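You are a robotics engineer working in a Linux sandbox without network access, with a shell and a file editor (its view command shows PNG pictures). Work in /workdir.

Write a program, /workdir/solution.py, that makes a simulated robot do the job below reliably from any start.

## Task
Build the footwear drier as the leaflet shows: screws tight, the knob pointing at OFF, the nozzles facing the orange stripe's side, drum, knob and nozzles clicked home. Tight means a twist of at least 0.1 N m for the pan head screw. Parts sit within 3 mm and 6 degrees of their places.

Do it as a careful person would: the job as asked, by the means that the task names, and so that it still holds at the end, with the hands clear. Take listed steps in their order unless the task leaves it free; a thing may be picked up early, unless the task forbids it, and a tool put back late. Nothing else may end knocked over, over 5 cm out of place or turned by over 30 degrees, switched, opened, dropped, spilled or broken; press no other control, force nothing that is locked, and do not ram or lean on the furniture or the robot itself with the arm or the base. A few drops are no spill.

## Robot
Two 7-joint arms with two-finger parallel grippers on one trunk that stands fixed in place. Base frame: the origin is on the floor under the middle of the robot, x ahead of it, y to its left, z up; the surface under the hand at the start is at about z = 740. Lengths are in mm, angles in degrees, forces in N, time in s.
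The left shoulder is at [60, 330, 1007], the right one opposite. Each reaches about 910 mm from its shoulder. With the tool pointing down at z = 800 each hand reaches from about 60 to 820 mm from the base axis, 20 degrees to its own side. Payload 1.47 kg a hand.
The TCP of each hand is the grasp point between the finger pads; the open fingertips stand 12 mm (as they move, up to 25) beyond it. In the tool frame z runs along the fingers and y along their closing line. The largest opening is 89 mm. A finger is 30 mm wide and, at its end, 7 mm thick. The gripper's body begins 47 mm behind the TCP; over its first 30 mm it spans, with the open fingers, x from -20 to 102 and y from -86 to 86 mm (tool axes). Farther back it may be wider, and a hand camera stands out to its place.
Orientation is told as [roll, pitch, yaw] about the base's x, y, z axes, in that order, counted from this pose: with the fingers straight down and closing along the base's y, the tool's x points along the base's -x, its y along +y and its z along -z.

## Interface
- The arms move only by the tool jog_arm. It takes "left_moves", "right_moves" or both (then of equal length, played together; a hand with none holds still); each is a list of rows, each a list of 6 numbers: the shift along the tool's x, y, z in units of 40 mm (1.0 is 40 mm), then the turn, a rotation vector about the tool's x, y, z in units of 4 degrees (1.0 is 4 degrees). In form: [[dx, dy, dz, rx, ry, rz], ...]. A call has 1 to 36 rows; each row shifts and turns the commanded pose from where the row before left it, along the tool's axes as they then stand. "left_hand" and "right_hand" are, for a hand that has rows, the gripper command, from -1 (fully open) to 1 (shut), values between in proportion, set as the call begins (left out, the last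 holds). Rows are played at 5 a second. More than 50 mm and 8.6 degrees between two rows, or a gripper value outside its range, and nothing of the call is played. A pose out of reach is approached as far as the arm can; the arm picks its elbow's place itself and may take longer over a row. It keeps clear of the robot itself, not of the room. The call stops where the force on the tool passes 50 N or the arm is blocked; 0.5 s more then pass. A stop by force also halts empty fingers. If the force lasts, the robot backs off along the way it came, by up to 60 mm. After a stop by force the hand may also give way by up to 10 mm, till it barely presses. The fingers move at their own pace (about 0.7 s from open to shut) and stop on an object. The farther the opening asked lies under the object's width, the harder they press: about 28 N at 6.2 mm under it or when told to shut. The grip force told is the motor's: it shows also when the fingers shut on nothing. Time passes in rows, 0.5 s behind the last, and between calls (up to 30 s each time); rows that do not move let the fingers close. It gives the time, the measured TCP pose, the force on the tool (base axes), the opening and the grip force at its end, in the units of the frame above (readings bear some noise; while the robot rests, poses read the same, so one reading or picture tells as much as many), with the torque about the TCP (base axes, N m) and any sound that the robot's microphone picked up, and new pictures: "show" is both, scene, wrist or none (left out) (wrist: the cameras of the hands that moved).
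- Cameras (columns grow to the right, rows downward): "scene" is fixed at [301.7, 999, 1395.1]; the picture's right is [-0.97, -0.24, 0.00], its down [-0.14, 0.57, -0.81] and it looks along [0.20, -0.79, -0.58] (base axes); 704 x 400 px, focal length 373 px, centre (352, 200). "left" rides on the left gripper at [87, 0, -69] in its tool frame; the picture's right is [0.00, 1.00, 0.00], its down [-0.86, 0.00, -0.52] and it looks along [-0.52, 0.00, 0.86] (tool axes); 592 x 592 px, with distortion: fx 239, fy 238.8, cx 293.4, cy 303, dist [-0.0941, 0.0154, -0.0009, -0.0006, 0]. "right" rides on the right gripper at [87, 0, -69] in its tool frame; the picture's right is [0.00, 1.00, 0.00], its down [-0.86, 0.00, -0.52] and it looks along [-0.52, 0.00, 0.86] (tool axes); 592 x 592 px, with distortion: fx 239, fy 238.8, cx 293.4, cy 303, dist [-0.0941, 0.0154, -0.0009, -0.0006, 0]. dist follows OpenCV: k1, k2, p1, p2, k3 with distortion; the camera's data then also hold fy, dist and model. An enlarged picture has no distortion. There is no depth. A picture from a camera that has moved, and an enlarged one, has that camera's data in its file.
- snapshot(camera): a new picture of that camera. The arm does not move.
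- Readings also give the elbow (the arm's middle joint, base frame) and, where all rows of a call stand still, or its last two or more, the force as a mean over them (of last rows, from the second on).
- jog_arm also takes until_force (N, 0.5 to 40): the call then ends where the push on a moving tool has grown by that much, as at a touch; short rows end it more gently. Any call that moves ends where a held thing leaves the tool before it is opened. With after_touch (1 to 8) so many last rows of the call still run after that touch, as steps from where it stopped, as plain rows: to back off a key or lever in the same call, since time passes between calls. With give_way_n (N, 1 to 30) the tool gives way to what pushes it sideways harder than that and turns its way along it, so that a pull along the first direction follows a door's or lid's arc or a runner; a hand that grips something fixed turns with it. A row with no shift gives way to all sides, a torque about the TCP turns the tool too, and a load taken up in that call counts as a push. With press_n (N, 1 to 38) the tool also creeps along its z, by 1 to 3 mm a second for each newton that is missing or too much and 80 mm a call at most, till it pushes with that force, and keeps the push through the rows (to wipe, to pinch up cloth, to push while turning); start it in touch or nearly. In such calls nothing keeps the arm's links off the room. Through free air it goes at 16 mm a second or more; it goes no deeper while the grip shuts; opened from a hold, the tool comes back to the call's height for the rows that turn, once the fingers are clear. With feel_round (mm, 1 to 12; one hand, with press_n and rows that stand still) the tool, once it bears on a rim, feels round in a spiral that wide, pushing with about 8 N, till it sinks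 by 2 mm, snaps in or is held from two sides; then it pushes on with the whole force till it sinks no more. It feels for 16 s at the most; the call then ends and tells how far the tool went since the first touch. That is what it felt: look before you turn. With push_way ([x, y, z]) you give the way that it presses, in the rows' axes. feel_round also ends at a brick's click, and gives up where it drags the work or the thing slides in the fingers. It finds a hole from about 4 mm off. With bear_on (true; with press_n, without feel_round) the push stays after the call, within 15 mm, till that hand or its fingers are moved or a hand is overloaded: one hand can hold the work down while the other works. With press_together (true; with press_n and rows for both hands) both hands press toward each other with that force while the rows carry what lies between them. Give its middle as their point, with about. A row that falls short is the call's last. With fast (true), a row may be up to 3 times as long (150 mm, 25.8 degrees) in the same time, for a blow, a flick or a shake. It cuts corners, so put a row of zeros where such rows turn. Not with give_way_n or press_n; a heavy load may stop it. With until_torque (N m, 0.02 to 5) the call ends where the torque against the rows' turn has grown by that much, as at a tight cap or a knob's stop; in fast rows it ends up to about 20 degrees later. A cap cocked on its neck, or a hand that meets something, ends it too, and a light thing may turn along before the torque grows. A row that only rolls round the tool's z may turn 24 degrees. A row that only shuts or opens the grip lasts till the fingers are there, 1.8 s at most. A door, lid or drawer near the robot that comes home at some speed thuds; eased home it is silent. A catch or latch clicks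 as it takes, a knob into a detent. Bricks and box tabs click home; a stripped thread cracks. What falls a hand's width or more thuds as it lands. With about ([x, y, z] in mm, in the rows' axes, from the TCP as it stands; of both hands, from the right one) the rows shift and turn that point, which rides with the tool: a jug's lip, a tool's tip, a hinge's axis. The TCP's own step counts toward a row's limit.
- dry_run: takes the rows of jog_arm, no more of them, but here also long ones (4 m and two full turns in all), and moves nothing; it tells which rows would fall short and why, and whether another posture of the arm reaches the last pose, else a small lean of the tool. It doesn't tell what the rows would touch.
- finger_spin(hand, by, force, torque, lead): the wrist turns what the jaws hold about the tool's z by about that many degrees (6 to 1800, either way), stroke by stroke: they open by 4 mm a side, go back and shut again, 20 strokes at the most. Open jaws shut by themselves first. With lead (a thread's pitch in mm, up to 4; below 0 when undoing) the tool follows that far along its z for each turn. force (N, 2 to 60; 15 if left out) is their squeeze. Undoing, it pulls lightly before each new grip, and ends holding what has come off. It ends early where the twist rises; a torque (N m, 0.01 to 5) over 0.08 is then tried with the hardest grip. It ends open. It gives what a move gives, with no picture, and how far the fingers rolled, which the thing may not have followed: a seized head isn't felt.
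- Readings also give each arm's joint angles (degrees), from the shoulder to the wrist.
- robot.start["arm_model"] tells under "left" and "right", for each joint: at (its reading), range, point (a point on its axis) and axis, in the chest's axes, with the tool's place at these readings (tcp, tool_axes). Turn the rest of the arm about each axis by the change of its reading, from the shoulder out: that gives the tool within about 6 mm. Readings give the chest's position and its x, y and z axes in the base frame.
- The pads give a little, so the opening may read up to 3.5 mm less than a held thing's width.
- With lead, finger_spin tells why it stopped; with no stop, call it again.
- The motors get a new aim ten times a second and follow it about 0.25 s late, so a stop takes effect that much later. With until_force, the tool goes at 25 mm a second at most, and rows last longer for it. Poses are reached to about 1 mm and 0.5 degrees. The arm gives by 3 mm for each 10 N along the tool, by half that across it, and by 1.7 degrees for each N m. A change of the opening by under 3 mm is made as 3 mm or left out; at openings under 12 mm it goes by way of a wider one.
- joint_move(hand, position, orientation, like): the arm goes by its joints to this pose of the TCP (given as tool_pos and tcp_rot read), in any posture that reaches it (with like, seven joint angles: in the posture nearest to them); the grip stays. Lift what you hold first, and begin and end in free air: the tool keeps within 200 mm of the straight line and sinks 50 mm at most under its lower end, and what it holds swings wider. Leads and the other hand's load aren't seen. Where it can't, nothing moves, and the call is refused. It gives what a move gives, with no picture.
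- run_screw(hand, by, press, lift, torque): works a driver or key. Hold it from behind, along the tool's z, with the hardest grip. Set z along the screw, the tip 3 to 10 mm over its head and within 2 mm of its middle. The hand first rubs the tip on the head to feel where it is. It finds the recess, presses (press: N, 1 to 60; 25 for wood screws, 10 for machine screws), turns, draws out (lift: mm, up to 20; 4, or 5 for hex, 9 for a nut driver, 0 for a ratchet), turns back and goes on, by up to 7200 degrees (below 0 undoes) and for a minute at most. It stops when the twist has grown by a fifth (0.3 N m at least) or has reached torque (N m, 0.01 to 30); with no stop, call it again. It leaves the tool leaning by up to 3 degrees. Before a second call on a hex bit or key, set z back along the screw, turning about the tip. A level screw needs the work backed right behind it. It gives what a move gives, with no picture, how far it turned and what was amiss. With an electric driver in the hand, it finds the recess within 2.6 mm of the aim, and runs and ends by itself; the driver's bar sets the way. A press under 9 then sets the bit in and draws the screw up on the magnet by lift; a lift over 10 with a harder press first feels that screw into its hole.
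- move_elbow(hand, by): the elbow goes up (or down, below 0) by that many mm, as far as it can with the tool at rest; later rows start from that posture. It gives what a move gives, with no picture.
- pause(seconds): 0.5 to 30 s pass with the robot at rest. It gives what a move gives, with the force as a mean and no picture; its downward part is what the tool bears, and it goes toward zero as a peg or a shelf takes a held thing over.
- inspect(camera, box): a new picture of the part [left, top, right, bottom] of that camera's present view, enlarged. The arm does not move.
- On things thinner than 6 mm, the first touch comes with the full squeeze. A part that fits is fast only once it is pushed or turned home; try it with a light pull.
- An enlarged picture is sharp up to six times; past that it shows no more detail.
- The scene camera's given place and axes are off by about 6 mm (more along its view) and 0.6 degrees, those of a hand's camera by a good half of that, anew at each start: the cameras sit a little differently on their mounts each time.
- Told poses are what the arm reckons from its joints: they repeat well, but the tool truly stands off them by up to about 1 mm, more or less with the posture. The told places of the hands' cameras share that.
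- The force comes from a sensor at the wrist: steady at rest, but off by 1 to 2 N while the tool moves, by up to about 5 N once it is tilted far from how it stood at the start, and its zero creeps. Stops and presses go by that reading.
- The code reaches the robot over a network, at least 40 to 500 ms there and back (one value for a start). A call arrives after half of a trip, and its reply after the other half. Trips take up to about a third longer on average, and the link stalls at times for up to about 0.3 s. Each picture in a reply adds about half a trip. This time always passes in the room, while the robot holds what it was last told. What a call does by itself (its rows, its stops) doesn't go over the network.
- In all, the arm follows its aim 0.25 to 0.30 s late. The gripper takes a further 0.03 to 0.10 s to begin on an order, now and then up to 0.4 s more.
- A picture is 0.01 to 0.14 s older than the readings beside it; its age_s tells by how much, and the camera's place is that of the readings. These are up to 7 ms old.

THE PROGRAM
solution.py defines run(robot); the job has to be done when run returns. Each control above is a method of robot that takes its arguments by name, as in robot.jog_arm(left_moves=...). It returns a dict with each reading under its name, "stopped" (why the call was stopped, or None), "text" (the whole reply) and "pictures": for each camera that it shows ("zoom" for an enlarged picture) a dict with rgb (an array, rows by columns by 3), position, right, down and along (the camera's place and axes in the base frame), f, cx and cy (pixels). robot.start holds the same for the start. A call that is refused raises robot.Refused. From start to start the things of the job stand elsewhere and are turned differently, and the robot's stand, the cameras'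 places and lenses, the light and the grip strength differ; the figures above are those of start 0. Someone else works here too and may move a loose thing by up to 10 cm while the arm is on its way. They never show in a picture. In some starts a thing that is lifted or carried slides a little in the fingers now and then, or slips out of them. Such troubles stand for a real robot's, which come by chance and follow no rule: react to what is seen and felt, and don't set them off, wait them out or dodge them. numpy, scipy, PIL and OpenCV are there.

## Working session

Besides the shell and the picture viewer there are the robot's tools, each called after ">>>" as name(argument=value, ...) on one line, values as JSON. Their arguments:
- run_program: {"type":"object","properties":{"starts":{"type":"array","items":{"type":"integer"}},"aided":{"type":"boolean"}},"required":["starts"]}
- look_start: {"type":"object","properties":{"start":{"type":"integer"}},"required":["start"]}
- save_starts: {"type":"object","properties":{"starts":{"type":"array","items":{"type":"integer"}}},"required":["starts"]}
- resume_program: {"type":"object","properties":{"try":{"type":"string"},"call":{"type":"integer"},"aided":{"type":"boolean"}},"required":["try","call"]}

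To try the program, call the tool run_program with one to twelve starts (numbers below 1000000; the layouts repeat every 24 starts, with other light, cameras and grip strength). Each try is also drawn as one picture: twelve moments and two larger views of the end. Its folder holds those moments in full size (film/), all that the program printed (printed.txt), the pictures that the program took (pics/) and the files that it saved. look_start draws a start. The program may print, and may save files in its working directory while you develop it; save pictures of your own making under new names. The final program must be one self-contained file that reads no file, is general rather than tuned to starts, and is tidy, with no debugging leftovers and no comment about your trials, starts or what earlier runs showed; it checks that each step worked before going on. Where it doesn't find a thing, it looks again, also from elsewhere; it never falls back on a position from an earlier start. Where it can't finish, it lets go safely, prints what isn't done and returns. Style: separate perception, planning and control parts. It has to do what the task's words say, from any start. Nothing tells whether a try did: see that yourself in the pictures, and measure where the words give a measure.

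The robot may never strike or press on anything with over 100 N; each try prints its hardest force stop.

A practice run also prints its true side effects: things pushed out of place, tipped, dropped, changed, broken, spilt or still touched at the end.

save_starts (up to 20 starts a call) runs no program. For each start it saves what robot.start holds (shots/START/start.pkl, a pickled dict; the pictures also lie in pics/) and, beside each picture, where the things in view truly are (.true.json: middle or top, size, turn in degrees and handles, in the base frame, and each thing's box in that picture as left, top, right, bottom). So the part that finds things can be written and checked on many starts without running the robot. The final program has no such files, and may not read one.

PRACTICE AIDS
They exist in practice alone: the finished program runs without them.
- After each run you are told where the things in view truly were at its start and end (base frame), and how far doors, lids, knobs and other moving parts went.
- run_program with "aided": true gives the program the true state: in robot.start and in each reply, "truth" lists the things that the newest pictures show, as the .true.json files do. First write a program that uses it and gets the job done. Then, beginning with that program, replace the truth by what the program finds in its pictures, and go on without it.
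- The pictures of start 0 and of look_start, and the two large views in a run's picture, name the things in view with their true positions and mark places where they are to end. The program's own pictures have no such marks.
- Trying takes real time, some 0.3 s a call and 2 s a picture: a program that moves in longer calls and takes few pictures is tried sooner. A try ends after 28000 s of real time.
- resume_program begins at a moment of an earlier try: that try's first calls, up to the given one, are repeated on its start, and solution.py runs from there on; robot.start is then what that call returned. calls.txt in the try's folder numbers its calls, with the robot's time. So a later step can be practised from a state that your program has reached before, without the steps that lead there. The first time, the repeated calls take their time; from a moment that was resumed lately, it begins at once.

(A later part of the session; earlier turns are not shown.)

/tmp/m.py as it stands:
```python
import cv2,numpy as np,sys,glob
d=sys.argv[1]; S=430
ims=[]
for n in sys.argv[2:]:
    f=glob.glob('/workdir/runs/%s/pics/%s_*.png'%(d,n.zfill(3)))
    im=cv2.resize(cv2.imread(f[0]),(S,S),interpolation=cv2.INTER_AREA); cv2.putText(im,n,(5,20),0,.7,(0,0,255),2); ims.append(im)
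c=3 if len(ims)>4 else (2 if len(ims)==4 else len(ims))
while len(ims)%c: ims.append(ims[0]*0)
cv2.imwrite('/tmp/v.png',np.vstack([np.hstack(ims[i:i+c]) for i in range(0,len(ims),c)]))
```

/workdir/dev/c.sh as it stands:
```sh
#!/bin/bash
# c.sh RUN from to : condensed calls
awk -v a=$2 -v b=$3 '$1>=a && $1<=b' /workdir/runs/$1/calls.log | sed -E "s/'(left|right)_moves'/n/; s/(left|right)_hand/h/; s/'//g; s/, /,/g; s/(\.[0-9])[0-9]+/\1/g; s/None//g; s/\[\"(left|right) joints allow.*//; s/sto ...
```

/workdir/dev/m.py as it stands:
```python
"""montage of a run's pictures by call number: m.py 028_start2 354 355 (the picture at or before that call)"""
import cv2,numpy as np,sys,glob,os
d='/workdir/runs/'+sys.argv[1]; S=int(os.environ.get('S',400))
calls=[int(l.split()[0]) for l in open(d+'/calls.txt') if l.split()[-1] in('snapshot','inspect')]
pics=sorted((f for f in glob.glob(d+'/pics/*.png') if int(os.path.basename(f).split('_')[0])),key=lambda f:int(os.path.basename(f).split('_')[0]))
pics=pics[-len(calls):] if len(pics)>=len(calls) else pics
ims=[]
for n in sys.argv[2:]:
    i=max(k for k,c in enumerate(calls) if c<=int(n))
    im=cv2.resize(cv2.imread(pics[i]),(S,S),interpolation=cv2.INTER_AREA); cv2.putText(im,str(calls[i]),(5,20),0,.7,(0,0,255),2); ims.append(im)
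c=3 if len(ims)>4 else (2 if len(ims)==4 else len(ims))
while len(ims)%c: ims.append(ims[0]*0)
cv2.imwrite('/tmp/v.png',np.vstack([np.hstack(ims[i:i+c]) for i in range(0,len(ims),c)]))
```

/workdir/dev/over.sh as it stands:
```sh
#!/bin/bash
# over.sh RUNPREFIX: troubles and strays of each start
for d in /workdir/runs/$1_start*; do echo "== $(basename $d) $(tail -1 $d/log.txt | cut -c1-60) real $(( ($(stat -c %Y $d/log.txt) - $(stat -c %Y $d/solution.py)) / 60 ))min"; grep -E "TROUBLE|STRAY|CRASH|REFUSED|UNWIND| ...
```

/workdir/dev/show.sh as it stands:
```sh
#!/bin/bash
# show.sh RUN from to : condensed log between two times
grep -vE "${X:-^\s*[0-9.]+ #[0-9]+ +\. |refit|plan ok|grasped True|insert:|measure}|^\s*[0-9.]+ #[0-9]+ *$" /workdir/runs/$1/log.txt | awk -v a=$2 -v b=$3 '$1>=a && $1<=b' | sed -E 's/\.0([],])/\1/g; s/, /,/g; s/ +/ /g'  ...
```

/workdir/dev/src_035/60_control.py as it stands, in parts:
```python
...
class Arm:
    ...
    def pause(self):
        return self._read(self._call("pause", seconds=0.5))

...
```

>>> run_program(starts=[16,0,17,1,2,6,7,8,11,22,23], aided=true)

```text
start 16: the program ran to its end; ended at 2140 s after 943 calls; force stops 1, the hardest at 50 N; side effects: none; picture: runs/035_start16/film.png
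truly, at the start (base frame, mm): drier case middle [720.0, 199.0, 769.0], turned -72.0 degrees; blower motor middle [568.0, 424.0, 755.0], turned -54.0 degrees; clockwork timer middle [557.0, 126.0, 771.0], turned -37.0 degrees; air filter middle [469.0, 124.0, 760.0], turned 18.0 degrees; heater block middle [497.0, -41.0, 760.0], turned -174.0 degrees; heater block middle [651.0, -161.0, 760.0], turned -110.0 degrees; socket plate middle [703.0, 480.0, 755.0], turned -87.0 degrees; scent pod middle [468.0, 307.0, 752.0], turned -93.0 degrees; long pipe middle [742.0, -174.0, 830.0], turned -94.0 degrees; long pipe middle [747.0, -110.0, 830.0], turned -94.0 degrees; short pipe middle [902.0, 39.0, 790.0], turned -132.0 degrees; short pipe middle [776.0, -266.0, 790.0], turned -78.0 degrees; blower drum middle [530.0, 331.0, 748.0], turned -90.0 degrees; pan head screw middle [461.0, 676.0, 744.0], turned 159.0 degrees; pan head screw middle [423.0, 494.0, 744.0], turned 162.0 degrees; timer knob middle [453.0, 412.0, 748.0], turned -76.0 degrees
truly, at the end (base frame, mm): drier case middle [584.0, 258.0, 769.0], turned -102.0 degrees; socket plate middle [584.0, 258.0, 807.0], turned -102.0 degrees; scent pod middle [627.0, 249.0, 810.0], turned -100.0 degrees; long pipe middle [619.0, 179.0, 878.0], turned -55.0 degrees; long pipe middle [648.0, 316.0, 878.0], turned -107.0 degrees; short pipe middle [549.0, 337.0, 848.0], turned -36.0 degrees; short pipe middle [521.0, 199.0, 848.0], turned -6.0 degrees; pan head screw middle [564.0, 164.0, 792.0], turned -143.0 degrees; pan head screw middle [603.0, 352.0, 792.0], turned -59.0 degrees; timer knob middle [536.0, 268.0, 808.0], turned -102.0 degrees; air nozzle middle [511.0, 201.0, 908.0], turned -101.0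 degrees; air nozzle middle [540.0, 339.0, 908.0], turned -101.0 degrees; air nozzle middle [609.0, 181.0, 968.0], turned -101.0 degrees; air nozzle middle [638.0, 318.0, 968.0], turned -102.0 degrees; cross screwdriver middle [543.0, 571.0, 854.0], turned -56.0 degrees; tool stand middle [523.0, 537.0, 782.0], turned -77.0 degrees
The footwear drier is built.

start 0: the program ran to its end; ended at 2175 s after 947 calls; force stops 1, the hardest at 50 N; side effects: none; picture: runs/035_start0/film.png
truly, at the start (base frame, mm): drier case middle [693.0, 137.0, 769.0], turned 93.0 degrees; blower motor middle [554.0, 74.0, 755.0], turned -84.0 degrees; clockwork timer middle [407.0, 290.0, 771.0], turned 99.0 degrees; air filter middle [451.0, 46.0, 760.0], turned -29.0 degrees; heater block middle [532.0, 156.0, 760.0], turned 17.0 degrees; heater block middle [416.0, -130.0, 760.0], turned -77.0 degrees; socket plate middle [650.0, 458.0, 755.0], turned 179.0 degrees; scent pod middle [502.0, 382.0, 752.0], turned -112.0 degrees; long pipe middle [722.0, -224.0, 830.0], turned -88.0 degrees; long pipe middle [720.0, -160.0, 830.0], turned -88.0 degrees; short pipe middle [700.0, -347.0, 790.0], turned 9.0 degrees; short pipe middle [480.0, 195.0, 790.0], turned 31.0 degrees; blower drum middle [403.0, 202.0, 748.0], turned -160.0 degrees; pan head screw middle [512.0, 646.0, 744.0], turned 103.0 degrees; pan head screw middle [464.0, 589.0, 744.0], turned -103.0 degrees; timer knob middle [565.0, 260.0, 748.0], turned 122.0 degrees
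truly, at the end (base frame, mm): drier case middle [603.0, 226.0, 769.0], turned 92.0 degrees; socket plate middle [604.0, 226.0, 807.0], turned 92.0 degrees; scent pod middle [558.0, 224.0, 810.0], turned -102.0 degrees; long pipe middle [551.0, 294.0, 878.0], turned -5.0 degrees; long pipe middle [557.0, 154.0, 878.0], turned -26.0 degrees; short pipe middle [651.0, 298.0, 848.0], turned 1.0 degrees; short pipe middle [656.0, 158.0, 848.0], turned -61.0 degrees; pan head screw middle [599.0, 322.0, 792.0], turned 21.0 degrees; pan head screw middle [608.0, 130.0, 792.0], turned -131.0 degrees; timer knob middle [651.0, 229.0, 808.0], turned 92.0 degrees; air nozzle middle [666.0, 158.0, 908.0], turned 92.0 degrees; air nozzle middle [660.0, 299.0, 908.0], turned 92.0 degrees; air nozzle middle [560.0, 294.0, 968.0], turned 93.0 degrees; air nozzle middle [567.0, 154.0, 968.0], turned 93.0 degrees; cross screwdriver middle [495.0, 530.0, 854.0], turned -93.0 degrees; tool stand middle [468.0, 501.0, 782.0], turned -91.0 degrees
The footwear drier is built.

start 17: the program ran to its end; ended at 2365 s after 1072 calls; force stops 1, the hardest at 50 N; side effects: none; picture: runs/035_start17/film.png
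truly, at the start (base frame, mm): drier case middle [630.0, 109.0, 769.0], turned -85.0 degrees; blower motor middle [368.0, 202.0, 755.0], turned 83.0 degrees; clockwork timer middle [513.0, 266.0, 771.0], turned 81.0 degrees; air filter middle [406.0, -87.0, 760.0], turned -20.0 degrees; heater block middle [428.0, 11.0, 760.0], turned 24.0 degrees; heater block middle [428.0, -135.0, 760.0], turned 92.0 degrees; socket plate middle [652.0, 403.0, 755.0], turned -86.0 degrees; scent pod middle [477.0, 171.0, 752.0], turned -4.0 degrees; long pipe middle [664.0, -292.0, 830.0], turned -94.0 degrees; long pipe middle [668.0, -228.0, 830.0], turned -94.0 degrees; short pipe middle [591.0, -314.0, 790.0], turned -21.0 degrees; short pipe middle [497.0, 107.0, 790.0], turned -42.0 degrees; blower drum middle [382.0, 97.0, 748.0], turned -11.0 degrees; pan head screw middle [494.0, 543.0, 744.0], turned 165.0 degrees; pan head screw middle [341.0, 511.0, 756.0], turned 74.0 degrees; timer knob middle [385.0, 370.0, 748.0], turned -148.0 degrees
truly, at the end (base frame, mm): drier case middle [556.0, 112.0, 769.0], turned -85.0 degrees; socket plate middle [557.0, 111.0, 807.0], turned -85.0 degrees; scent pod middle [602.0, 116.0, 810.0], turned -11.0 degrees; long pipe middle [613.0, 46.0, 878.0], turned -60.0 degrees; long pipe middle [600.0, 185.0, 878.0], turned -14.0 degrees; short pipe middle [513.0, 37.0, 848.0], turned 54.0 degrees; short pipe middle [501.0, 176.0, 848.0], turned -84.0 degrees; pan head screw middle [547.0, 207.0, 792.0], turned -176.0 degrees; pan head screw middle [565.0, 16.0, 792.0], turned 129.0 degrees; timer knob middle [508.0, 107.0, 808.0], turned -85.0 degrees; air nozzle middle [504.0, 36.0, 908.0], turned -85.0 degrees; air nozzle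 middle [491.0, 175.0, 908.0], turned -85.0 degrees; air nozzle middle [603.0, 45.0, 968.0], turned -84.0 degrees; air nozzle middle [591.0, 184.0, 968.0], turned -85.0 degrees; cross screwdriver middle [421.0, 495.0, 854.0], turned -78.0 degrees; tool stand middle [392.0, 465.0, 782.0], turned -92.0 degrees
The footwear drier is built.

start 1: the program ran to its end; ended at 2509 s after 997 calls; force stops 2, the hardest at 54 N; side effects: none; picture: runs/035_start1/film.png
truly, at the start (base frame, mm): drier case middle [683.0, 215.0, 769.0], turned -92.0 degrees; blower motor middle [402.0, 159.0, 755.0], turned 94.0 degrees; clockwork timer middle [508.0, -41.0, 771.0], turned -86.0 degrees; air filter middle [494.0, 50.0, 760.0], turned 27.0 degrees; heater block middle [479.0, 148.0, 760.0], turned 119.0 degrees; heater block middle [551.0, -221.0, 760.0], turned 20.0 degrees; socket plate middle [718.0, 459.0, 755.0], turned -88.0 degrees; scent pod middle [435.0, 402.0, 752.0], turned -179.0 degrees; long pipe middle [706.0, -187.0, 830.0], turned -90.0 degrees; long pipe middle [706.0, -123.0, 830.0], turned -90.0 degrees; short pipe middle [785.0, -42.0, 790.0], turned 153.0 degrees; short pipe middle [708.0, 71.0, 783.0], turned -170.0 degrees; blower drum middle [482.0, 225.0, 748.0], turned 28.0 degrees; pan head screw middle [446.0, 477.0, 744.0], turned 166.0 degrees; pan head screw middle [492.0, 552.0, 756.0], turned 65.0 degrees; timer knob middle [522.0, 382.0, 748.0], turned -12.0 degrees
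truly, at the end (base frame, mm): drier case middle [549.0, 228.0, 769.0], turned -92.0 degrees; socket plate middle [549.0, 228.0, 807.0], turned -92.0 degrees; scent pod middle [593.0, 227.0, 810.0], turned 150.0 degrees; long pipe middle [596.0, 157.0, 878.0], turned -36.0 degrees; long pipe middle [601.0, 297.0, 878.0], turned -97.0 degrees; short pipe middle [496.0, 160.0, 848.0], turned -154.0 degrees; short pipe middle [502.0, 300.0, 848.0], turned 57.0 degrees; pan head screw middle [552.0, 324.0, 792.0], turned -17.0 degrees; timer knob middle [500.0, 231.0, 808.0], turned -92.0 degrees; air nozzle middle [492.0, 300.0, 908.0], turned -92.0 degrees; air nozzle middle [486.0, 160.0, 908.0], turned -92.0 degrees; air nozzle middle [586.0, 157.0, 968.0], turned -91.0 degrees; air nozzle middle [590.0, 297.0, 968.0], turned -93.0 degrees; cross screwdriver middle [498.0, 627.0, 854.0], turned -84.0 degrees; tool stand middle [475.0, 594.0, 782.0], turned -79.0 degrees
The footwear drier is built.

start 2: the program ran to its end; ended at 3220 s after 1315 calls; force stops 2, the hardest at 50 N; side effects: none; picture: runs/035_start2/film.png
truly, at the start (base frame, mm): drier case middle [641.0, 339.0, 769.0], turned 105.0 degrees; blower motor middle [441.0, 350.0, 755.0], turned 57.0 degrees; clockwork timer middle [555.0, 552.0, 771.0], turned -161.0 degrees; air filter middle [537.0, 166.0, 760.0], turned 6.0 degrees; heater block middle [468.0, 18.0, 760.0], turned -88.0 degrees; heater block middle [505.0, 72.0, 760.0], turned -31.0 degrees; socket plate middle [688.0, 599.0, 755.0], turned 90.0 degrees; scent pod middle [510.0, 756.0, 752.0], turned 61.0 degrees; long pipe middle [673.0, -132.0, 830.0], turned -87.0 degrees; long pipe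 middle [670.0, -68.0, 830.0], turned -87.0 degrees; short pipe middle [810.0, 32.0, 790.0], turned -131.0 degrees; short pipe middle [568.0, 113.0, 790.0], turned -23.0 degrees; blower drum middle [469.0, 238.0, 748.0], turned 52.0 degrees; pan head screw middle [574.0, 720.0, 744.0], turned -44.0 degrees; pan head screw middle [505.0, 521.0, 744.0], turned -85.0 degrees; timer knob middle [417.0, 501.0, 748.0], turned -33.0 degrees
truly, at the end (base frame, mm): drier case middle [597.0, 339.0, 769.0], turned 106.0 degrees; socket plate middle [597.0, 338.0, 807.0], turned 105.0 degrees; scent pod middle [553.0, 327.0, 810.0], turned 24.0 degrees; long pipe middle [530.0, 393.0, 878.0], turned -117.0 degrees; long pipe middle [567.0, 257.0, 878.0], turned -31.0 degrees; short pipe middle [626.0, 419.0, 848.0], turned -155.0 degrees; short pipe middle [664.0, 284.0, 848.0], turned -7.0 degrees; pan head screw middle [571.0, 431.0, 792.0], turned -42.0 degrees; pan head screw middle [623.0, 246.0, 792.0], turned -132.0 degrees; timer knob middle [643.0, 351.0, 808.0], turned 104.0 degrees; air nozzle middle [636.0, 422.0, 908.0], turned 107.0 degrees; air nozzle middle [673.0, 287.0, 908.0], turned 105.0 degrees; air nozzle middle [540.0, 395.0, 968.0], turned 106.0 degrees; air nozzle middle [577.0, 260.0, 968.0], turned 106.0 degrees; cross screwdriver middle [480.0, 638.0, 854.0], turned 58.0 degrees; tool stand middle [446.0, 607.0, 782.0], turned -97.0 degrees
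The footwear drier is built.

start 6: the program ran to its end; ended at 2072 s after 898 calls; force stops 0; side effects: none; picture: runs/035_start6/film.png
truly, at the start (base frame, mm): drier case middle [670.0, 190.0, 769.0], turned 93.0 degrees; blower motor middle [469.0, 291.0, 755.0], turned 53.0 degrees; clockwork timer middle [518.0, 116.0, 771.0], turned -117.0 degrees; air filter middle [565.0, 15.0, 760.0], turned 21.0 degrees; heater block middle [468.0, 4.0, 760.0], turned -163.0 degrees; heater block middle [579.0, -53.0, 760.0], turned 152.0 degrees; socket plate middle [737.0, 492.0, 755.0], turned -93.0 degrees; scent pod middle [506.0, 676.0, 752.0], turned 158.0 degrees; long pipe middle [785.0, -192.0, 830.0], turned -85.0 degrees; long pipe middle [780.0, -129.0, 830.0], turned -85.0 degrees; short pipe middle [826.0, 112.0, 790.0], turned -6.0 degrees; short pipe middle [462.0, -110.0, 790.0], turned 130.0 degrees; blower drum middle [479.0, 218.0, 748.0], turned -165.0 degrees; pan head screw middle [541.0, 466.0, 744.0], turned 59.0 degrees; pan head screw middle [585.0, 338.0, 744.0], turned 119.0 degrees; timer knob middle [493.0, 359.0, 748.0], turned -150.0 degrees
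truly, at the end (base frame, mm): drier case middle [579.0, 191.0, 769.0], turned 93.0 degrees; socket plate middle [579.0, 191.0, 807.0], turned 93.0 degrees; scent pod middle [534.0, 188.0, 810.0], turned 58.0 degrees; long pipe middle [526.0, 258.0, 878.0], turned -45.0 degrees; long pipe middle [533.0, 118.0, 878.0], turned -47.0 degrees; short pipe middle [633.0, 123.0, 848.0], turned -79.0 degrees; short pipe middle [625.0, 263.0, 848.0], turned 168.0 degrees; pan head screw middle [574.0, 286.0, 792.0], turned 95.0 degrees; pan head screw middle [585.0, 95.0, 792.0], turned -137.0 degrees; timer knob middle [627.0, 194.0, 808.0], turned 92.0 degrees; air nozzle middle [535.0, 259.0, 968.0], turned 94.0 degrees; air nozzle middle [635.0, 264.0, 908.0], turned 93.0 degrees; air nozzle middle [642.0, 124.0, 908.0], turned 92.0 degrees; cross screwdriver middle [555.0, 581.0, 854.0], turned -64.0 degrees; tool stand middle [525.0, 555.0, 782.0], turned -95.0 degrees
The footwear drier is built.

start 7: the program ran to its end; ended at 5205 s after 3165 calls; force stops 0; side effects: bd screw0 on the floor; picture: runs/035_start7/film.png
truly, at the start (base frame, mm): drier case middle [710.0, 279.0, 769.0], turned -91.0 degrees; blower motor middle [490.0, 207.0, 755.0], turned -128.0 degrees; clockwork timer middle [585.0, 134.0, 771.0], turned -82.0 degrees; air filter middle [513.0, 64.0, 760.0], turned -13.0 degrees; heater block middle [621.0, -59.0, 760.0], turned 0.0 degrees; heater block middle [530.0, -143.0, 760.0], turned 67.0 degrees; socket plate middle [768.0, 620.0, 755.0], turned 59.0 degrees; scent pod middle [496.0, 295.0, 752.0], turned 135.0 degrees; long pipe middle [760.0, -126.0, 830.0], turned -90.0 degrees; long pipe middle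 [760.0, -62.0, 830.0], turned -90.0 degrees; short pipe middle [842.0, -219.0, 790.0], turned 48.0 degrees; short pipe middle [546.0, -60.0, 790.0], turned -61.0 degrees; blower drum middle [571.0, 260.0, 748.0], turned 85.0 degrees; pan head screw middle [491.0, 692.0, 744.0], turned -24.0 degrees; pan head screw middle [510.0, 503.0, 744.0], turned 151.0 degrees; timer knob middle [456.0, 400.0, 748.0], turned 59.0 degrees
truly, at the end (base frame, mm): drier case middle [620.0, 356.0, 769.0], turned -91.0 degrees; socket plate middle [620.0, 356.0, 807.0], turned -92.0 degrees; scent pod middle [626.0, 728.0, 752.0], turned -161.0 degrees; long pipe middle [760.0, -126.0, 830.0], turned -90.0 degrees; long pipe middle [760.0, -62.0, 830.0], turned -90.0 degrees; short pipe middle [842.0, -219.0, 790.0], turned 48.0 degrees; short pipe middle [546.0, -60.0, 790.0], turned -61.0 degrees; timer knob middle [456.0, 400.0, 748.0], turned 59.0 degrees; air nozzle middle [679.0, 97.0, 755.0], turned 180.0 degrees; air nozzle middle [589.0, 53.0, 756.0], turned 66.0 degrees; cross screwdriver middle [545.0, 626.0, 854.0], turned -91.0 degrees; tool stand middle [519.0, 598.0, 782.0], turned -90.0 degrees; drier leaflet middle [965.0, 212.0, 873.0], turned -104.0 degrees

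start 8: the program ran to its end; ended at 1976 s after 847 calls; force stops 1, the hardest at 50 N; side effects: none; picture: runs/035_start8/film.png
truly, at the start (base frame, mm): drier case middle [660.0, 136.0, 769.0], turned -176.0 degrees; blower motor middle [467.0, 219.0, 755.0], turned 37.0 degrees; clockwork timer middle [464.0, 348.0, 771.0], turned 173.0 degrees; air filter middle [468.0, -4.0, 760.0], turned -18.0 degrees; heater block middle [416.0, -72.0, 760.0], turned 129.0 degrees; heater block middle [695.0, -323.0, 760.0], turned 51.0 degrees; socket plate middle [657.0, 440.0, 755.0], turned -98.0 degrees; scent pod middle [401.0, 120.0, 752.0], turned -69.0 degrees; long pipe middle [745.0, -217.0, 830.0], turned -80.0 degrees; long pipe middle [733.0, -154.0, 830.0], turned -80.0 degrees; short pipe middle [582.0, -11.0, 790.0], turned -176.0 degrees; short pipe middle [733.0, 284.0, 790.0], turned -94.0 degrees; blower drum middle [470.0, 98.0, 748.0], turned -164.0 degrees; pan head screw middle [458.0, 439.0, 756.0], turned 8.0 degrees; pan head screw middle [537.0, 360.0, 744.0], turned 93.0 degrees; timer knob middle [392.0, 343.0, 748.0], turned -155.0 degrees
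truly, at the end (base frame, mm): drier case middle [555.0, 212.0, 769.0], turned -176.0 degrees; socket plate middle [555.0, 212.0, 807.0], turned -176.0 degrees; scent pod middle [557.0, 167.0, 810.0], turned 49.0 degrees; long pipe middle [488.0, 157.0, 878.0], turned -37.0 degrees; long pipe middle [628.0, 167.0, 878.0], turned -46.0 degrees; short pipe middle [481.0, 256.0, 848.0], turned -155.0 degrees; short pipe middle [621.0, 267.0, 848.0], turned -97.0 degrees; pan head screw middle [459.0, 205.0, 792.0], turned -128.0 degrees; pan head screw middle [651.0, 219.0, 792.0], turned -121.0 degrees; timer knob middle [551.0, 260.0, 808.0], turned -176.0 degrees; air nozzle middle [480.0, 266.0, 908.0], turned -176.0 degrees; air nozzle middle [620.0, 277.0, 908.0], turned -176.0 degrees; air nozzle middle [487.0, 166.0, 968.0], turned -175.0 degrees; air nozzle middle [628.0, 177.0, 968.0], turned -176.0 degrees; cross screwdriver middle [470.0, 490.0, 854.0], turned -89.0 degrees; tool stand middle [443.0, 461.0, 782.0], turned -89.0 degrees
The footwear drier is built.

start 11: the program ran to its end; ended at 2905 s after 1174 calls; force stops 1, the hardest at 50 N; side effects: none; picture: runs/035_start11/film.png
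truly, at the start (base frame, mm): drier case middle [619.0, 190.0, 769.0], turned -93.0 degrees; blower motor middle [367.0, 220.0, 755.0], turned -34.0 degrees; clockwork timer middle [488.0, -62.0, 771.0], turned -164.0 degrees; air filter middle [411.0, -3.0, 760.0], turned 21.0 degrees; heater block middle [372.0, -125.0, 760.0], turned 84.0 degrees; heater block middle [489.0, 120.0, 760.0], turned 169.0 degrees; socket plate middle [619.0, 446.0, 755.0], turned -171.0 degrees; scent pod middle [390.0, 398.0, 752.0], turned -171.0 degrees; long pipe middle [650.0, -164.0, 830.0], turned -92.0 degrees; long pipe middle [651.0, -100.0, 830.0], turned -92.0 degrees; short pipe middle [772.0, -81.0, 790.0], turned 13.0 degrees; short pipe middle [416.0, 99.0, 790.0], turned -121.0 degrees; blower drum middle [455.0, 217.0, 748.0], turned -1.0 degrees; pan head screw middle [437.0, 522.0, 756.0], turned 101.0 degrees; pan head screw middle [365.0, 457.0, 744.0], turned -73.0 degrees; timer knob middle [412.0, 302.0, 748.0], turned -78.0 degrees
truly, at the end (base frame, mm): drier case middle [545.0, 204.0, 769.0], turned -93.0 degrees; socket plate middle [544.0, 204.0, 807.0], turned -93.0 degrees; scent pod middle [589.0, 202.0, 810.0], turned 63.0 degrees; long pipe middle [591.0, 132.0, 878.0], turned -33.0 degrees; long pipe middle [598.0, 272.0, 878.0], turned -94.0 degrees; short pipe middle [491.0, 137.0, 848.0], turned 26.0 degrees; short pipe middle [498.0, 277.0, 848.0], turned -162.0 degrees; pan head screw middle [550.0, 300.0, 792.0], turned 75.0 degrees; timer knob middle [496.0, 207.0, 808.0], turned -94.0 degrees; air nozzle middle [581.0, 132.0, 968.0], turned -92.0 degrees; air nozzle middle [481.0, 137.0, 908.0], turned -92.0 degrees; air nozzle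 middle [489.0, 277.0, 908.0], turned -92.0 degrees; air nozzle middle [588.0, 272.0, 968.0], turned -93.0 degrees; cross screwdriver middle [448.0, 602.0, 854.0], turned 172.0 degrees; tool stand middle [422.0, 570.0, 782.0], turned -92.0 degrees
The footwear drier is built.

start 22: the program ran to its end; ended at 3279 s after 1488 calls; force stops 0; side effects: none; picture: runs/035_start22/film.png
truly, at the start (base frame, mm): drier case middle [617.0, 153.0, 769.0], turned -104.0 degrees; blower motor middle [432.0, 329.0, 755.0], turned -133.0 degrees; clockwork timer middle [361.0, 178.0, 771.0], turned -89.0 degrees; air filter middle [427.0, 3.0, 760.0], turned 15.0 degrees; heater block middle [421.0, -169.0, 760.0], turned 68.0 degrees; heater block middle [403.0, 68.0, 760.0], turned -61.0 degrees; socket plate middle [653.0, 443.0, 755.0], turned -83.0 degrees; scent pod middle [366.0, 331.0, 752.0], turned -33.0 degrees; long pipe middle [665.0, -226.0, 830.0], turned -90.0 degrees; long pipe middle [665.0, -162.0, 830.0], turned -90.0 degrees; short pipe middle [343.0, 28.0, 790.0], turned 73.0 degrees; short pipe middle [771.0, -67.0, 790.0], turned 49.0 degrees; blower drum middle [453.0, 143.0, 748.0], turned -83.0 degrees; pan head screw middle [362.0, 420.0, 744.0], turned 166.0 degrees; pan head screw middle [410.0, 454.0, 744.0], turned 159.0 degrees; timer knob middle [389.0, 250.0, 748.0], turned 128.0 degrees
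truly, at the end (base frame, mm): drier case middle [559.0, 199.0, 769.0], turned -104.0 degrees; socket plate middle [559.0, 198.0, 807.0], turned -104.0 degrees; scent pod middle [602.0, 187.0, 810.0], turned -73.0 degrees; long pipe middle [591.0, 118.0, 878.0], turned -45.0 degrees; long pipe middle [625.0, 254.0, 878.0], turned -6.0 degrees; short pipe middle [528.0, 278.0, 848.0], turned 176.0 degrees; short pipe middle [494.0, 142.0, 848.0], turned 118.0 degrees; pan head screw middle [537.0, 105.0, 792.0], turned -165.0 degrees; pan head screw middle [582.0, 292.0, 792.0], turned -103.0 degrees; timer knob middle [512.0, 211.0, 808.0], turned -104.0 degrees; air nozzle middle [484.0, 144.0, 908.0], turned -103.0 degrees; air nozzle middle [518.0, 281.0, 908.0], turned -104.0 degrees; air nozzle middle [581.0, 121.0, 968.0], turned -104.0 degrees; air nozzle middle [615.0, 256.0, 968.0], turned -103.0 degrees; cross screwdriver middle [447.0, 587.0, 854.0], turned -8.0 degrees; tool stand middle [421.0, 550.0, 782.0], turned -78.0 degrees
The footwear drier is built.

start 23: the program ran to its end; ended at 2131 s after 936 calls; force stops 1, the hardest at 50 N; side effects: none; picture: runs/035_start23/film.png
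truly, at the start (base frame, mm): drier case middle [630.0, 150.0, 769.0], turned -90.0 degrees; blower motor middle [762.0, 215.0, 755.0], turned -139.0 degrees; clockwork timer middle [441.0, -94.0, 771.0], turned -76.0 degrees; air filter middle [528.0, 13.0, 760.0], turned 8.0 degrees; heater block middle [808.0, -146.0, 760.0], turned -72.0 degrees; heater block middle [397.0, 78.0, 760.0], turned -89.0 degrees; socket plate middle [689.0, 442.0, 755.0], turned 75.0 degrees; scent pod middle [544.0, 406.0, 752.0], turned -155.0 degrees; long pipe middle [701.0, -216.0, 830.0], turned -89.0 degrees; long pipe middle [700.0, -152.0, 830.0], turned -89.0 degrees; short pipe middle [474.0, -186.0, 790.0], turned -8.0 degrees; short pipe middle [765.0, 28.0, 790.0], turned 163.0 degrees; blower drum middle [489.0, 87.0, 748.0], turned 4.0 degrees; pan head screw middle [497.0, 408.0, 744.0], turned -104.0 degrees; pan head screw middle [460.0, 256.0, 744.0], turned 3.0 degrees; timer knob middle [509.0, 256.0, 748.0], turned 165.0 degrees
truly, at the end (base frame, mm): drier case middle [569.0, 196.0, 769.0], turned -105.0 degrees; socket plate middle [570.0, 196.0, 807.0], turned -105.0 degrees; scent pod middle [613.0, 184.0, 810.0], turned 176.0 degrees; long pipe middle [636.0, 250.0, 878.0], turned -93.0 degrees; long pipe middle [599.0, 115.0, 878.0], turned -75.0 degrees; short pipe middle [503.0, 141.0, 848.0], turned -10.0 degrees; short pipe middle [540.0, 276.0, 848.0], turned -127.0 degrees; pan head screw middle [594.0, 289.0, 792.0], turned 6.0 degrees; timer knob middle [523.0, 209.0, 808.0], turned -107.0 degrees; air nozzle middle [627.0, 252.0, 968.0], turned -105.0 degrees; air nozzle middle [590.0, 117.0, 968.0], turned -104.0 degrees; air nozzle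 middle [494.0, 144.0, 908.0], turned -105.0 degrees; air nozzle middle [530.0, 279.0, 908.0], turned -105.0 degrees; cross screwdriver middle [528.0, 554.0, 854.0], turned -95.0 degrees; tool stand middle [493.0, 531.0, 782.0], turned -102.0 degrees
The footwear drier is built.
```

```bash
cd /workdir; N=9 W=140 dev/over.sh 035
```

```text
== 035_start0 2175.3 #947 END cpu 206 rss 314 real 45min
1157.0 #495    . l run_ by=3.6e+03 [599.0, 321.6, 979.7] F [-1.0, 0.2, 0.1] o 33.2 the force on the tool passed its limit at 50 N (the readi
1957.8 #847 UNWIND
== 035_start1 2508.9 #997 END cpu 191 rss 328 real 49min
 128.6 #45 STRAY short pipe is [708.0, 71.0, 783.0] tilt 46 yaw -170.0 believed [706.0, 38.0, 763.0] loose
 914.1 #412 STRAY pan head screw is [649.0, 566.0, 815.0] tilt 85 yaw 177.0 believed [646.0, 559.0, 811.0] held
 938.3 #422 STRAY pan head screw is [647.0, 566.0, 744.0] tilt 79 yaw 154.0 believed [643.0, 558.0, 744.0] loose
2095.3 #821    . l jog_ until=20 [500.6, 300.1, 934.0] F [-1.7, 0.7, 0.0] o 32.8 stopped in row 2 (left hand): the force on the tool passed 
2105.5 #826 UNWIND
2391.3 #934    . l jog_ until=4 [601.3, 295.9, 1000.4] F [-1.4, 0.3, 6.0] o 32.8 stopped in row 13 (left hand): the force on the tool passed
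== 035_start11 2904.5 #1174 END cpu 201 rss 330 real 53min
 386.1 #153 TROUBLE the drum slipped out of the fingers
 549.9 #225 STRAY heater block is [550.0, 719.0, 760.0] tilt 0 yaw -151.0 believed [600.0, 664.0, 760.0] loose
 862.6 #386 TROUBLE the screw is not in its seat
1210.3 #478    . l run_ by=3.6e+03 [548.7, 300.9, 979.1] F [0.2, 0.3, -0.1] o 32.5 the force on the tool passed its limit at 50 N (the readi
1441.7 #567 TROUBLE the screwdriver slipped out of the fingers
2005.4 #772 TROUBLE the screwdriver does not go into its seat
== 035_start16 2139.7 #943 END cpu 173 rss 318 real 43min
2102.4 #915    . l jog_ press=22 [646.5, 316.3, 1014.2] F [-0.2, 0.4, 1.4] o 0.0 stopped in row 5 (left hand): the force on the tool passed 
== 035_start17 2365.3 #1072 END cpu 225 rss 330 real 46min
 171.3 #62 STRAY pan head screw is [341.0, 511.0, 756.0] tilt 79 yaw 74.0 believed [341.0, 514.0, 749.0] loose
 597.9 #304 TROUBLE the fingers shut to 0 mm on the plate
 604.6 #308 STRAY socket plate is [734.0, 416.0, 755.0] tilt 0 yaw -86.0 believed [651.0, 403.0, 755.0] loose
 690.5 #362 TROUBLE the screw slipped out of the fingers
 698.7 #366 STRAY pan head screw is [589.0, 537.0, 744.0] tilt 79 yaw -173.0 believed [603.0, 513.0, 745.0] loose
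 804.5 #424 TROUBLE the screw is not in its seat
 978.1 #512 STRAY pan head screw is [600.0, 480.0, 744.0] tilt 79 yaw 40.0 believed [624.0, 473.0, 750.0] loose
1868.2 #855    . l jog_ press=31 [514.1, 35.5, 953.6] F [-0.4, 0.7, 1.0] o 0.0 stopped in row 4 (left hand): the force on the tool passed it
2306.0 #1039 UNWIND
== 035_start2 3220.3 #1315 END cpu 229 rss 360 real 58min
1014.8 #378 TROUBLE the screwdriver has given way in the fingers
1052.9 #394 TROUBLE the screwdriver has given way in the fingers
1092.5 #409 TROUBLE the screwdriver has given way in the fingers
1422.7 #564 TROUBLE the screwdriver does not go into its seat
1507.5 #607 TROUBLE the screwdriver slipped out of the fingers
2126.1 #840 UNWIND
2622.7 #1064    . l jog_ until=4 [662.0, 283.1, 932.7] F [0.7, -0.4, 0.3] o 32.7 stopped in row 13 (left hand): the force on the tool passed
2696.4 #1093 TROUBLE the nozzle slipped out of the fingers
2939.7 #1193 TROUBLE the nozzle slipped out of the fingers
== 035_start22 3279.0 #1488 END cpu 242 rss 353 real 58min
1275.6 #484 TROUBLE the screwdriver slipped out of the fingers
1434.2 #569 TROUBLE the screwdriver does not go into its seat
1574.4 #646 TROUBLE the screwdriver is not in its seat
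1840.5 #787 TROUBLE the screwdriver does not go into its seat
1947.4 #849 TROUBLE the screwdriver does not go into its seat
2055.7 #912 TROUBLE the screwdriver does not go into its seat
2190.2 #981 TROUBLE the screwdriver does not go into its seat
2636.1 #1212 TROUBLE the nozzle slipped out of the fingers
3174.0 #1433 UNWIND
== 035_start23 2130.5 #936 END cpu 178 rss 318 real 43min
 739.9 #374 TROUBLE the screw slipped out of the fingers
 748.8 #379 STRAY pan head screw is [611.0, 495.0, 744.0] tilt 79 yaw -92.0 believed [615.0, 484.0, 745.0] loose
1961.5 #847    . l jog_ press=22 [599.3, 112.8, 1014.2] F [-1.2, -1.6, 0.6] o 0.0 stopped in row 3 (left hand): the force on the tool passed
== 035_start6 2072.3 #898 END cpu 166 rss 340 real 42min
 147.7 #56 STRAY clockwork timer is [444.0, 84.0, 771.0] tilt 0 yaw -117.0 believed [518.0, 117.0, 772.0] loose
1837.1 #789 UNWIND
== 035_start7 5204.9 #3165 END cpu 1022 rss 381 real 83min
 151.0 #63 TROUBLE the drum slipped out of the fingers
 157.7 #68 STRAY blower drum is [558.0, 434.0, 748.0] tilt 0 yaw 76.0 believed [558.0, 458.0, 749.0] loose
 404.3 #211 TROUBLE the heater slipped out of the fingers
 564.2 #308 TROUBLE the timer slipped out of the fingers
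 570.2 #312 STRAY clockwork timer is [586.0, 169.0, 771.0] tilt 0 yaw -50.0 believed [580.0, 197.0, 772.0] loose
 804.4 #455 STRAY pan head screw is [-291.0, -891.0, 4.0] tilt 79 yaw -11.0 believed [617.0, 259.0, 799.0] seated
 825.7 #465 TROUBLE the screw is not in its seat
1247.3 #730 UNWIND
1742.8 #1037 TROUBLE the screw cannot be found
== 035_start8 1975.5 #847 END cpu 168 rss 357 real 42min
1938.6 #820    . l jog_ press=31 [630.6, 166.9, 1014.1] F [1.1, -0.3, 1.3] o 0.0 stopped in row 4 (left hand): the force on the tool passed 
```

```bash
cd /workdir; X='plan ok|grasped True' N=22 W=150 dev/show.sh 035_start7 770 810;  dev/c.sh 035_start7 444 454; S=330 python3 dev/m.py 035_start7 446 447 455 456
```

```text
 773.2 #436 . l jog_ until=8 [470.2,700.4,769.7] F [0.5,-0.3,-0.4] o 19.2 
 776.1 #437 . l jog_ until=3 [470.3,700.2,766.4] F [0.8,-0.4,0.1] o 19.2 TOUCH 
 776.9 #438 . l jog_ until=8 [471.2,700.7,767.6] F [0.6,-0.6,-0.7] o 19.2 
 791.8 #444 . l jog_ until=12 [627.4,274.4,853.9] F [-0.1,-0.4,-0.3] o 10.3 
 792.9 #447 held screw [0.77,0.77] d[-0.2,0.2,-0.5,1.1,0.7,-0] ERR[0.4,-0.4,1.1] tilt 1/2 
 792.9 #447 refit case True 0.69 d[-0.1,0.5,0.2,0,-0,0] ERR[0.2,-0.6,1.2] tilt 0/0 yaw+0 
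 792.9 #447 refit plate True 0.82 d[0,0.6,0.3,0,-0,0.1] ERR[-0.7,-0.4,0.9] tilt 0/0 yaw+0 
 792.9 #447 insert: tool z at place 817.4 entry 16.0 loose 6.0 idle -0.4
 796.2 #449 . l jog_ until=3 [627.4,275.5,836.5] F [-0.2,-0.4,-0.4] o 10.3 
 799.9 #450 . l jog_ until=2 [628.2,275.6,829.8] F [-0.3,-0.5,-0.5] o 10.3 
 801.3 #451 . l jog_ [628.3,275.6,829.9] F [-0.1,-0.2,-0.2] o 18.7 thud,thud 
 802.3 #452 . l jog_ [627.8,276.1,839.8] F [-0.1,-0.3,-0.3] o 18.7 thud 
 804.4 #455 STRAY pan head screw is [-291,-891,4] tilt 79 yaw -11.0 believed [617,259,799] seated
 804.4 #456 refit case True 0.71 d[0.6,0.9,0.1,0,0,-0.2] ERR[-0.2,-0.7,1.3] tilt 0/0 yaw+0 
 804.4 #456 refit plate True 0.72 d[0.6,0.9,0.2,0,0,-0.3] ERR[-0,-0.5,1] tilt 0/0 yaw+0 
 804.4 #456 measure screw [0.71,0.71,0.72,0.63] d[0.1,0.9,0.1,0,0,-0] ERR[908.5,1150.5,795.1] tilt 0/79 
444 791.8 l {n: 2,until_force: 12} [627.4,274.4,853.9] [0.0,-22.8,-121.4] [-0.1,-0.4,-0.3] 10.3  
445 792.9 pause l {seconds: 0.5} [627.4,274.5,854.3] [0.1,-22.7,-121.4] [-0.2,-0.4,-0.4] 10.3  []
448 794.4 l {n: 1} [627.1,275.8,848.2] [1.2,-21.8,-121.4] [-0.2,-0.6,-0.2] 10.3  
449 796.2 l {n: 6,until_force: 3} [627.4,275.5,836.5] [1.2,-21.7,-121.4] [-0.2,-0.4,-0.4] 10.3  
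450 799.9 l {n: 15,until_force: 2} [628.2,275.6,829.8] [1.2,-21.7,-121.4] [-0.3,-0.5,-0.5] 10.3  
451 801.3 l {n: 3,h: 0.5} [628.3,275.6,829.9] [1.2,-21.7,-121.9] [-0.1,-0.2,-0.2] 18.7  thud,thud 
452 802.3 l {n: 2} [627.8,276.1,839.8] [1.2,-21.7,-121.9] [-0.1,-0.3,-0.3] 18.7  thud 
453 803.3 l {n: 2} [627.4,275.4,898.4] [1.2,-21.7,-121.9] [-0.2,-0.5,-0.8] 18.7  
454 804.4 pause l {seconds: 0.5} [627.8,275.4,899.5] [1.2,-21.7,-121.9] [-0.1,-0.4,-0.2] 18.7  []
```

View /tmp/v.png

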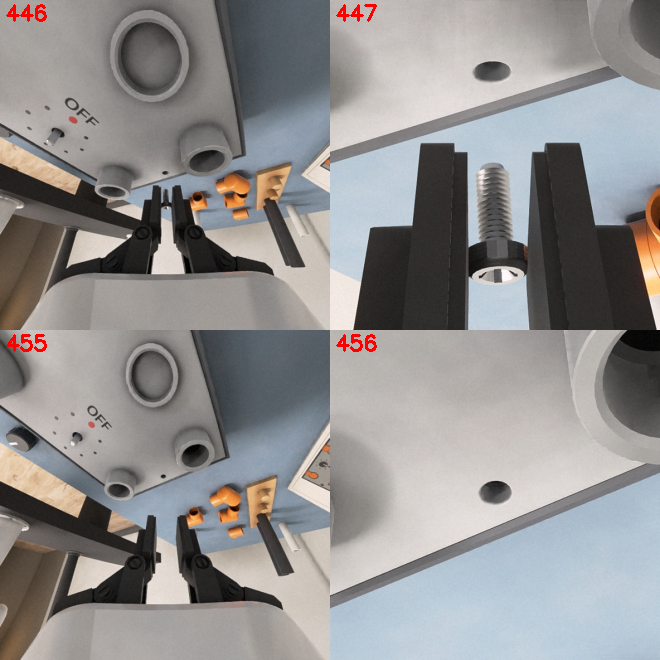

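```bash
cd /workdir; cp solution.py /tmp/sol_035.py; cat > solution.py <<'EOF'
import numpy as np
def run(robot):
    def show(tag, r):
        print(tag, r['left_tool_pos'], r['left_opening'], r.get('left_wrist_force'), r.get('heard'), r['stopped'])
    def where():
        r = robot.snapshot(camera='left')
        print([(t['centre'], t.get('tilt')) for t in r.get('truth', []) if 'screw' in t['name'] and 'pan' in t['name']], [(t['centre'], t['yaw'], t.get('tilt')) for t in r.get('truth', []) if 'plate' in t['name'] or 'case' in t['name']])
    show('open', robot.jog_arm(left_moves=[[0]*6]*3, left_hand=1-2*19.3/88.8))
    where()
    show('pause', robot.pause(seconds=0.5))
    where()
EOF
grep -E "^45[01] " runs/035_start7/calls.log | cut -c1-140; grep -n "SCREW_HOLES =" -B2 -A2 dev/src/*.py | cut -c1-170; grep -n "def screw_shape" -A6 dev/src/20_models.py;  grep -n "def plate_shape" -A12 dev/src/20_models.py; grep -n "def case_shape" -A16 dev/src/20_models.py
```

```text
450 799.9 jog_arm l {'left_moves': 15, 'until_force': 2} [628.2, 275.6, 829.8] [1.2, -21.7, -121.4] [-0.3, -0.5, -0.5] 10.3 [-18.4, 37.9, 21
451 801.3 jog_arm l {'left_moves': 3, 'left_hand': 0.572072072072072} [628.3, 275.6, 829.9] [1.2, -21.7, -121.9] [-0.1, -0.2, -0.2] 18.7 [-1
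dev/src/20_models.py-4-FLOOR, LEDGE = 8.0, 52.0                        # heights of the case's floor and of the posts that bear the plate
dev/src/20_models.py-5-SOCKETS = [(x, y) for y in (50, -50) for x in (-70, 70)]
dev/src/20_models.py:6:SCREW_HOLES = [(-96, 0), (96, 0)]
dev/src/20_models.py-7-JIG_HOLES = [(-28.5, -30), (-28.5, 10)]
dev/src/20_models.py-8-HOLSTER = (28, 33)                              # the hole in the jig's post, in which the screwdriver stands
86:def screw_shape():
87-    return Shape([Solid(lathe((2.2, 0), (2.8, 0.7), (2.8, 16))), peg(5.5, 16, 20, bevel=1)], spacing=0.7)
88-
89-
90-def jig_shape():
91-    post = Solid(slab((34, 33.5, 11.5), (34, 33.5, 84.5), at=HOLSTER), lathe((4, 11.5), (4, 86), at=HOLSTER))
92-    holes = [lathe((3.5, 19.7), at=at) for at in JIG_HOLES]
47:def plate_shape():
48-    solids = [block(211, 161, 0, 6), tube(19, 15.6, 6, 14.7, (0, 45))]
49-    lines = [lathe((16.8, 14.7), at=(0, 45)), lathe((5, 6), at=(0, -48)), lathe((3, 6), at=(0, -25))]
50-    for at in SOCKETS:
51-        solids.append(tube(18.5, 13.4, 6, 30, at))
52-        lines.append(lathe((14.8, 30), at=at))
53-    return Shape(solids, lines + [lathe((3.5, 6), at=at) for at in SCREW_HOLES])
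54-
55-
56-def pipe_shape(length):
57-    wall = Solid(lathe((12, 0), (13, 1), (13, length - 1), (12, length)), lathe((10, -1), (10, length + 1)))
58-    return Shape([wall], [lathe((10, 0)), lathe((10, length))])
59-
30:def case_shape():
31-    pockets = [(23.2, 51.2, 22, (-58, 0)), (23.2, 51.2, 22, (58, 0)), (41.2, 41.2, 17, (0, -48)),
32-               (71.2, 9.2, 22.5, (0, 60))]
33-    solids = [Solid(slab((220, 170, 0), (220, 170, 59)), slab((212, 162, FLOOR), (212, 162, 60))),
34-              tube(22, 18.6, FLOOR, 15.5, (0, 12))]
35-    lines = [slab((214.5, 164.5, 59)), lathe((19.8, 15.5), at=(0, 12))]
36-    for length, width, top, at in pockets:
37-        solids.append(Solid(slab((length + 6, width + 6, FLOOR), (length + 6, width + 6, top), at=at),
38-                            slab((length, width, 0), (length, width, 60), at=at)))
39-        lines.append(slab((length + 2.4, width + 2.4, top), at=at))
40-    for at in SCREW_HOLES:
41-        solids.append(tube(7.5, 3.2, FLOOR, LEDGE, at))
42-        lines.append(lathe((3.2, LEDGE), at=at))
43-    solids += [block(9, 9, FLOOR, LEDGE, (x, y)) for x in (-101.5, 101.5) for y in (-76.5, 76.5)]
44-    return Shape(solids, lines)
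45-
46-
```

>>> resume_program(try="035_start7", call=450, aided=true)

```text
start 7: the program ran to its end; ended at 803 s after 4 calls; force stops 0; side effects: bd screw0 on the floor; picture: runs/036_start7/film.png
truly, at the start (base frame, mm): drier case middle [710.0, 279.0, 769.0], turned -91.0 degrees; blower motor middle [490.0, 207.0, 755.0], turned -128.0 degrees; clockwork timer middle [585.0, 134.0, 771.0], turned -82.0 degrees; air filter middle [513.0, 64.0, 760.0], turned -13.0 degrees; heater block middle [621.0, -59.0, 760.0], turned 0.0 degrees; heater block middle [530.0, -143.0, 760.0], turned 67.0 degrees; socket plate middle [768.0, 620.0, 755.0], turned 59.0 degrees; scent pod middle [496.0, 295.0, 752.0], turned 135.0 degrees; long pipe middle [760.0, -126.0, 830.0], turned -90.0 degrees; long pipe middle [760.0, -62.0, 830.0], turned -90.0 degrees; short pipe middle [842.0, -219.0, 790.0], turned 48.0 degrees; short pipe middle [546.0, -60.0, 790.0], turned -61.0 degrees; blower drum middle [571.0, 260.0, 748.0], turned 85.0 degrees; pan head screw middle [491.0, 692.0, 744.0], turned -24.0 degrees; pan head screw middle [510.0, 503.0, 744.0], turned 151.0 degrees; timer knob middle [456.0, 400.0, 748.0], turned 59.0 degrees
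truly, at the end (base frame, mm): drier case middle [620.0, 356.0, 769.0], turned -91.0 degrees; clockwork timer middle [572.0, 356.0, 779.0], turned -2.0 degrees; socket plate middle [620.0, 356.0, 807.0], turned -92.0 degrees; scent pod middle [626.0, 728.0, 752.0], turned -161.0 degrees; long pipe middle [760.0, -126.0, 830.0], turned -90.0 degrees; long pipe middle [760.0, -62.0, 830.0], turned -90.0 degrees; short pipe middle [842.0, -219.0, 790.0], turned 48.0 degrees; short pipe middle [546.0, -60.0, 790.0], turned -61.0 degrees; timer knob middle [456.0, 400.0, 748.0], turned 59.0 degrees; air nozzle middle [679.0, 97.0, 755.0], turned 180.0 degrees; air nozzle middle [589.0, 53.0, 756.0], turned 66.0 degrees; air nozzle middle [678.0, 14.0, 755.0], turned 48.0 degrees; air nozzle middle [676.0, -144.0, 755.0], turned -108.0 degrees; drier leaflet middle [965.0, 212.0, 873.0], turned -104.0 degrees; pipe stand middle [760.0, -30.0, 756.0], turned -90.0 degrees; tool stand middle [519.0, 599.0, 782.0], turned -90.0 degrees
open [628.4, 275.7, 829.8] 19.7 [-0.1, -0.2, -0.2] thud, thud None
[([-127.0, -798.0, 53.0], 149)] [([620.0, 356.0, 769.0], -91.0, 0), ([620.0, 356.0, 807.0], -92.0, 0)]
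pause [628.4, 275.7, 829.7] 19.7 [-0.1, -0.3, -0.2] None None
[([-291.0, -891.0, 4.0], 79)] [([620.0, 356.0, 769.0], -91.0, 0), ([620.0, 356.0, 807.0], -92.0, 0)]
```

```bash
cd /workdir; cat > solution.py <<'EOF'
import numpy as np
from scipy.spatial.transform import Rotation
def run(robot):
    def show(tag, r):
        print(tag, r['left_tool_pos'], r['left_opening'], r.get('left_wrist_force'), r.get('heard'), (r['stopped'] or '')[:30])
    def where():
        r = robot.snapshot(camera='left')
        print('   ', [t for t in r.get('truth', []) if 'pan' in t['name']][:1])
    R = Rotation.from_euler('xyz', robot.start['left_tcp_rot'], degrees=True).as_matrix() @ np.diag([-1., 1, -1])
    down = R.T @ np.array([0, 0, -0.5]) / 40
    where()
    for i in range(7):
        r = robot.jog_arm(left_moves=[[*down, 0, 0, 0]] * 2, until_force=2)
        show('down', r); where()
        if r['stopped']: break
    show('open', robot.jog_arm(left_moves=[[0]*6]*3, left_hand=1-2*19.3/88.8))
    where()
EOF
```

```text
(no output)
```

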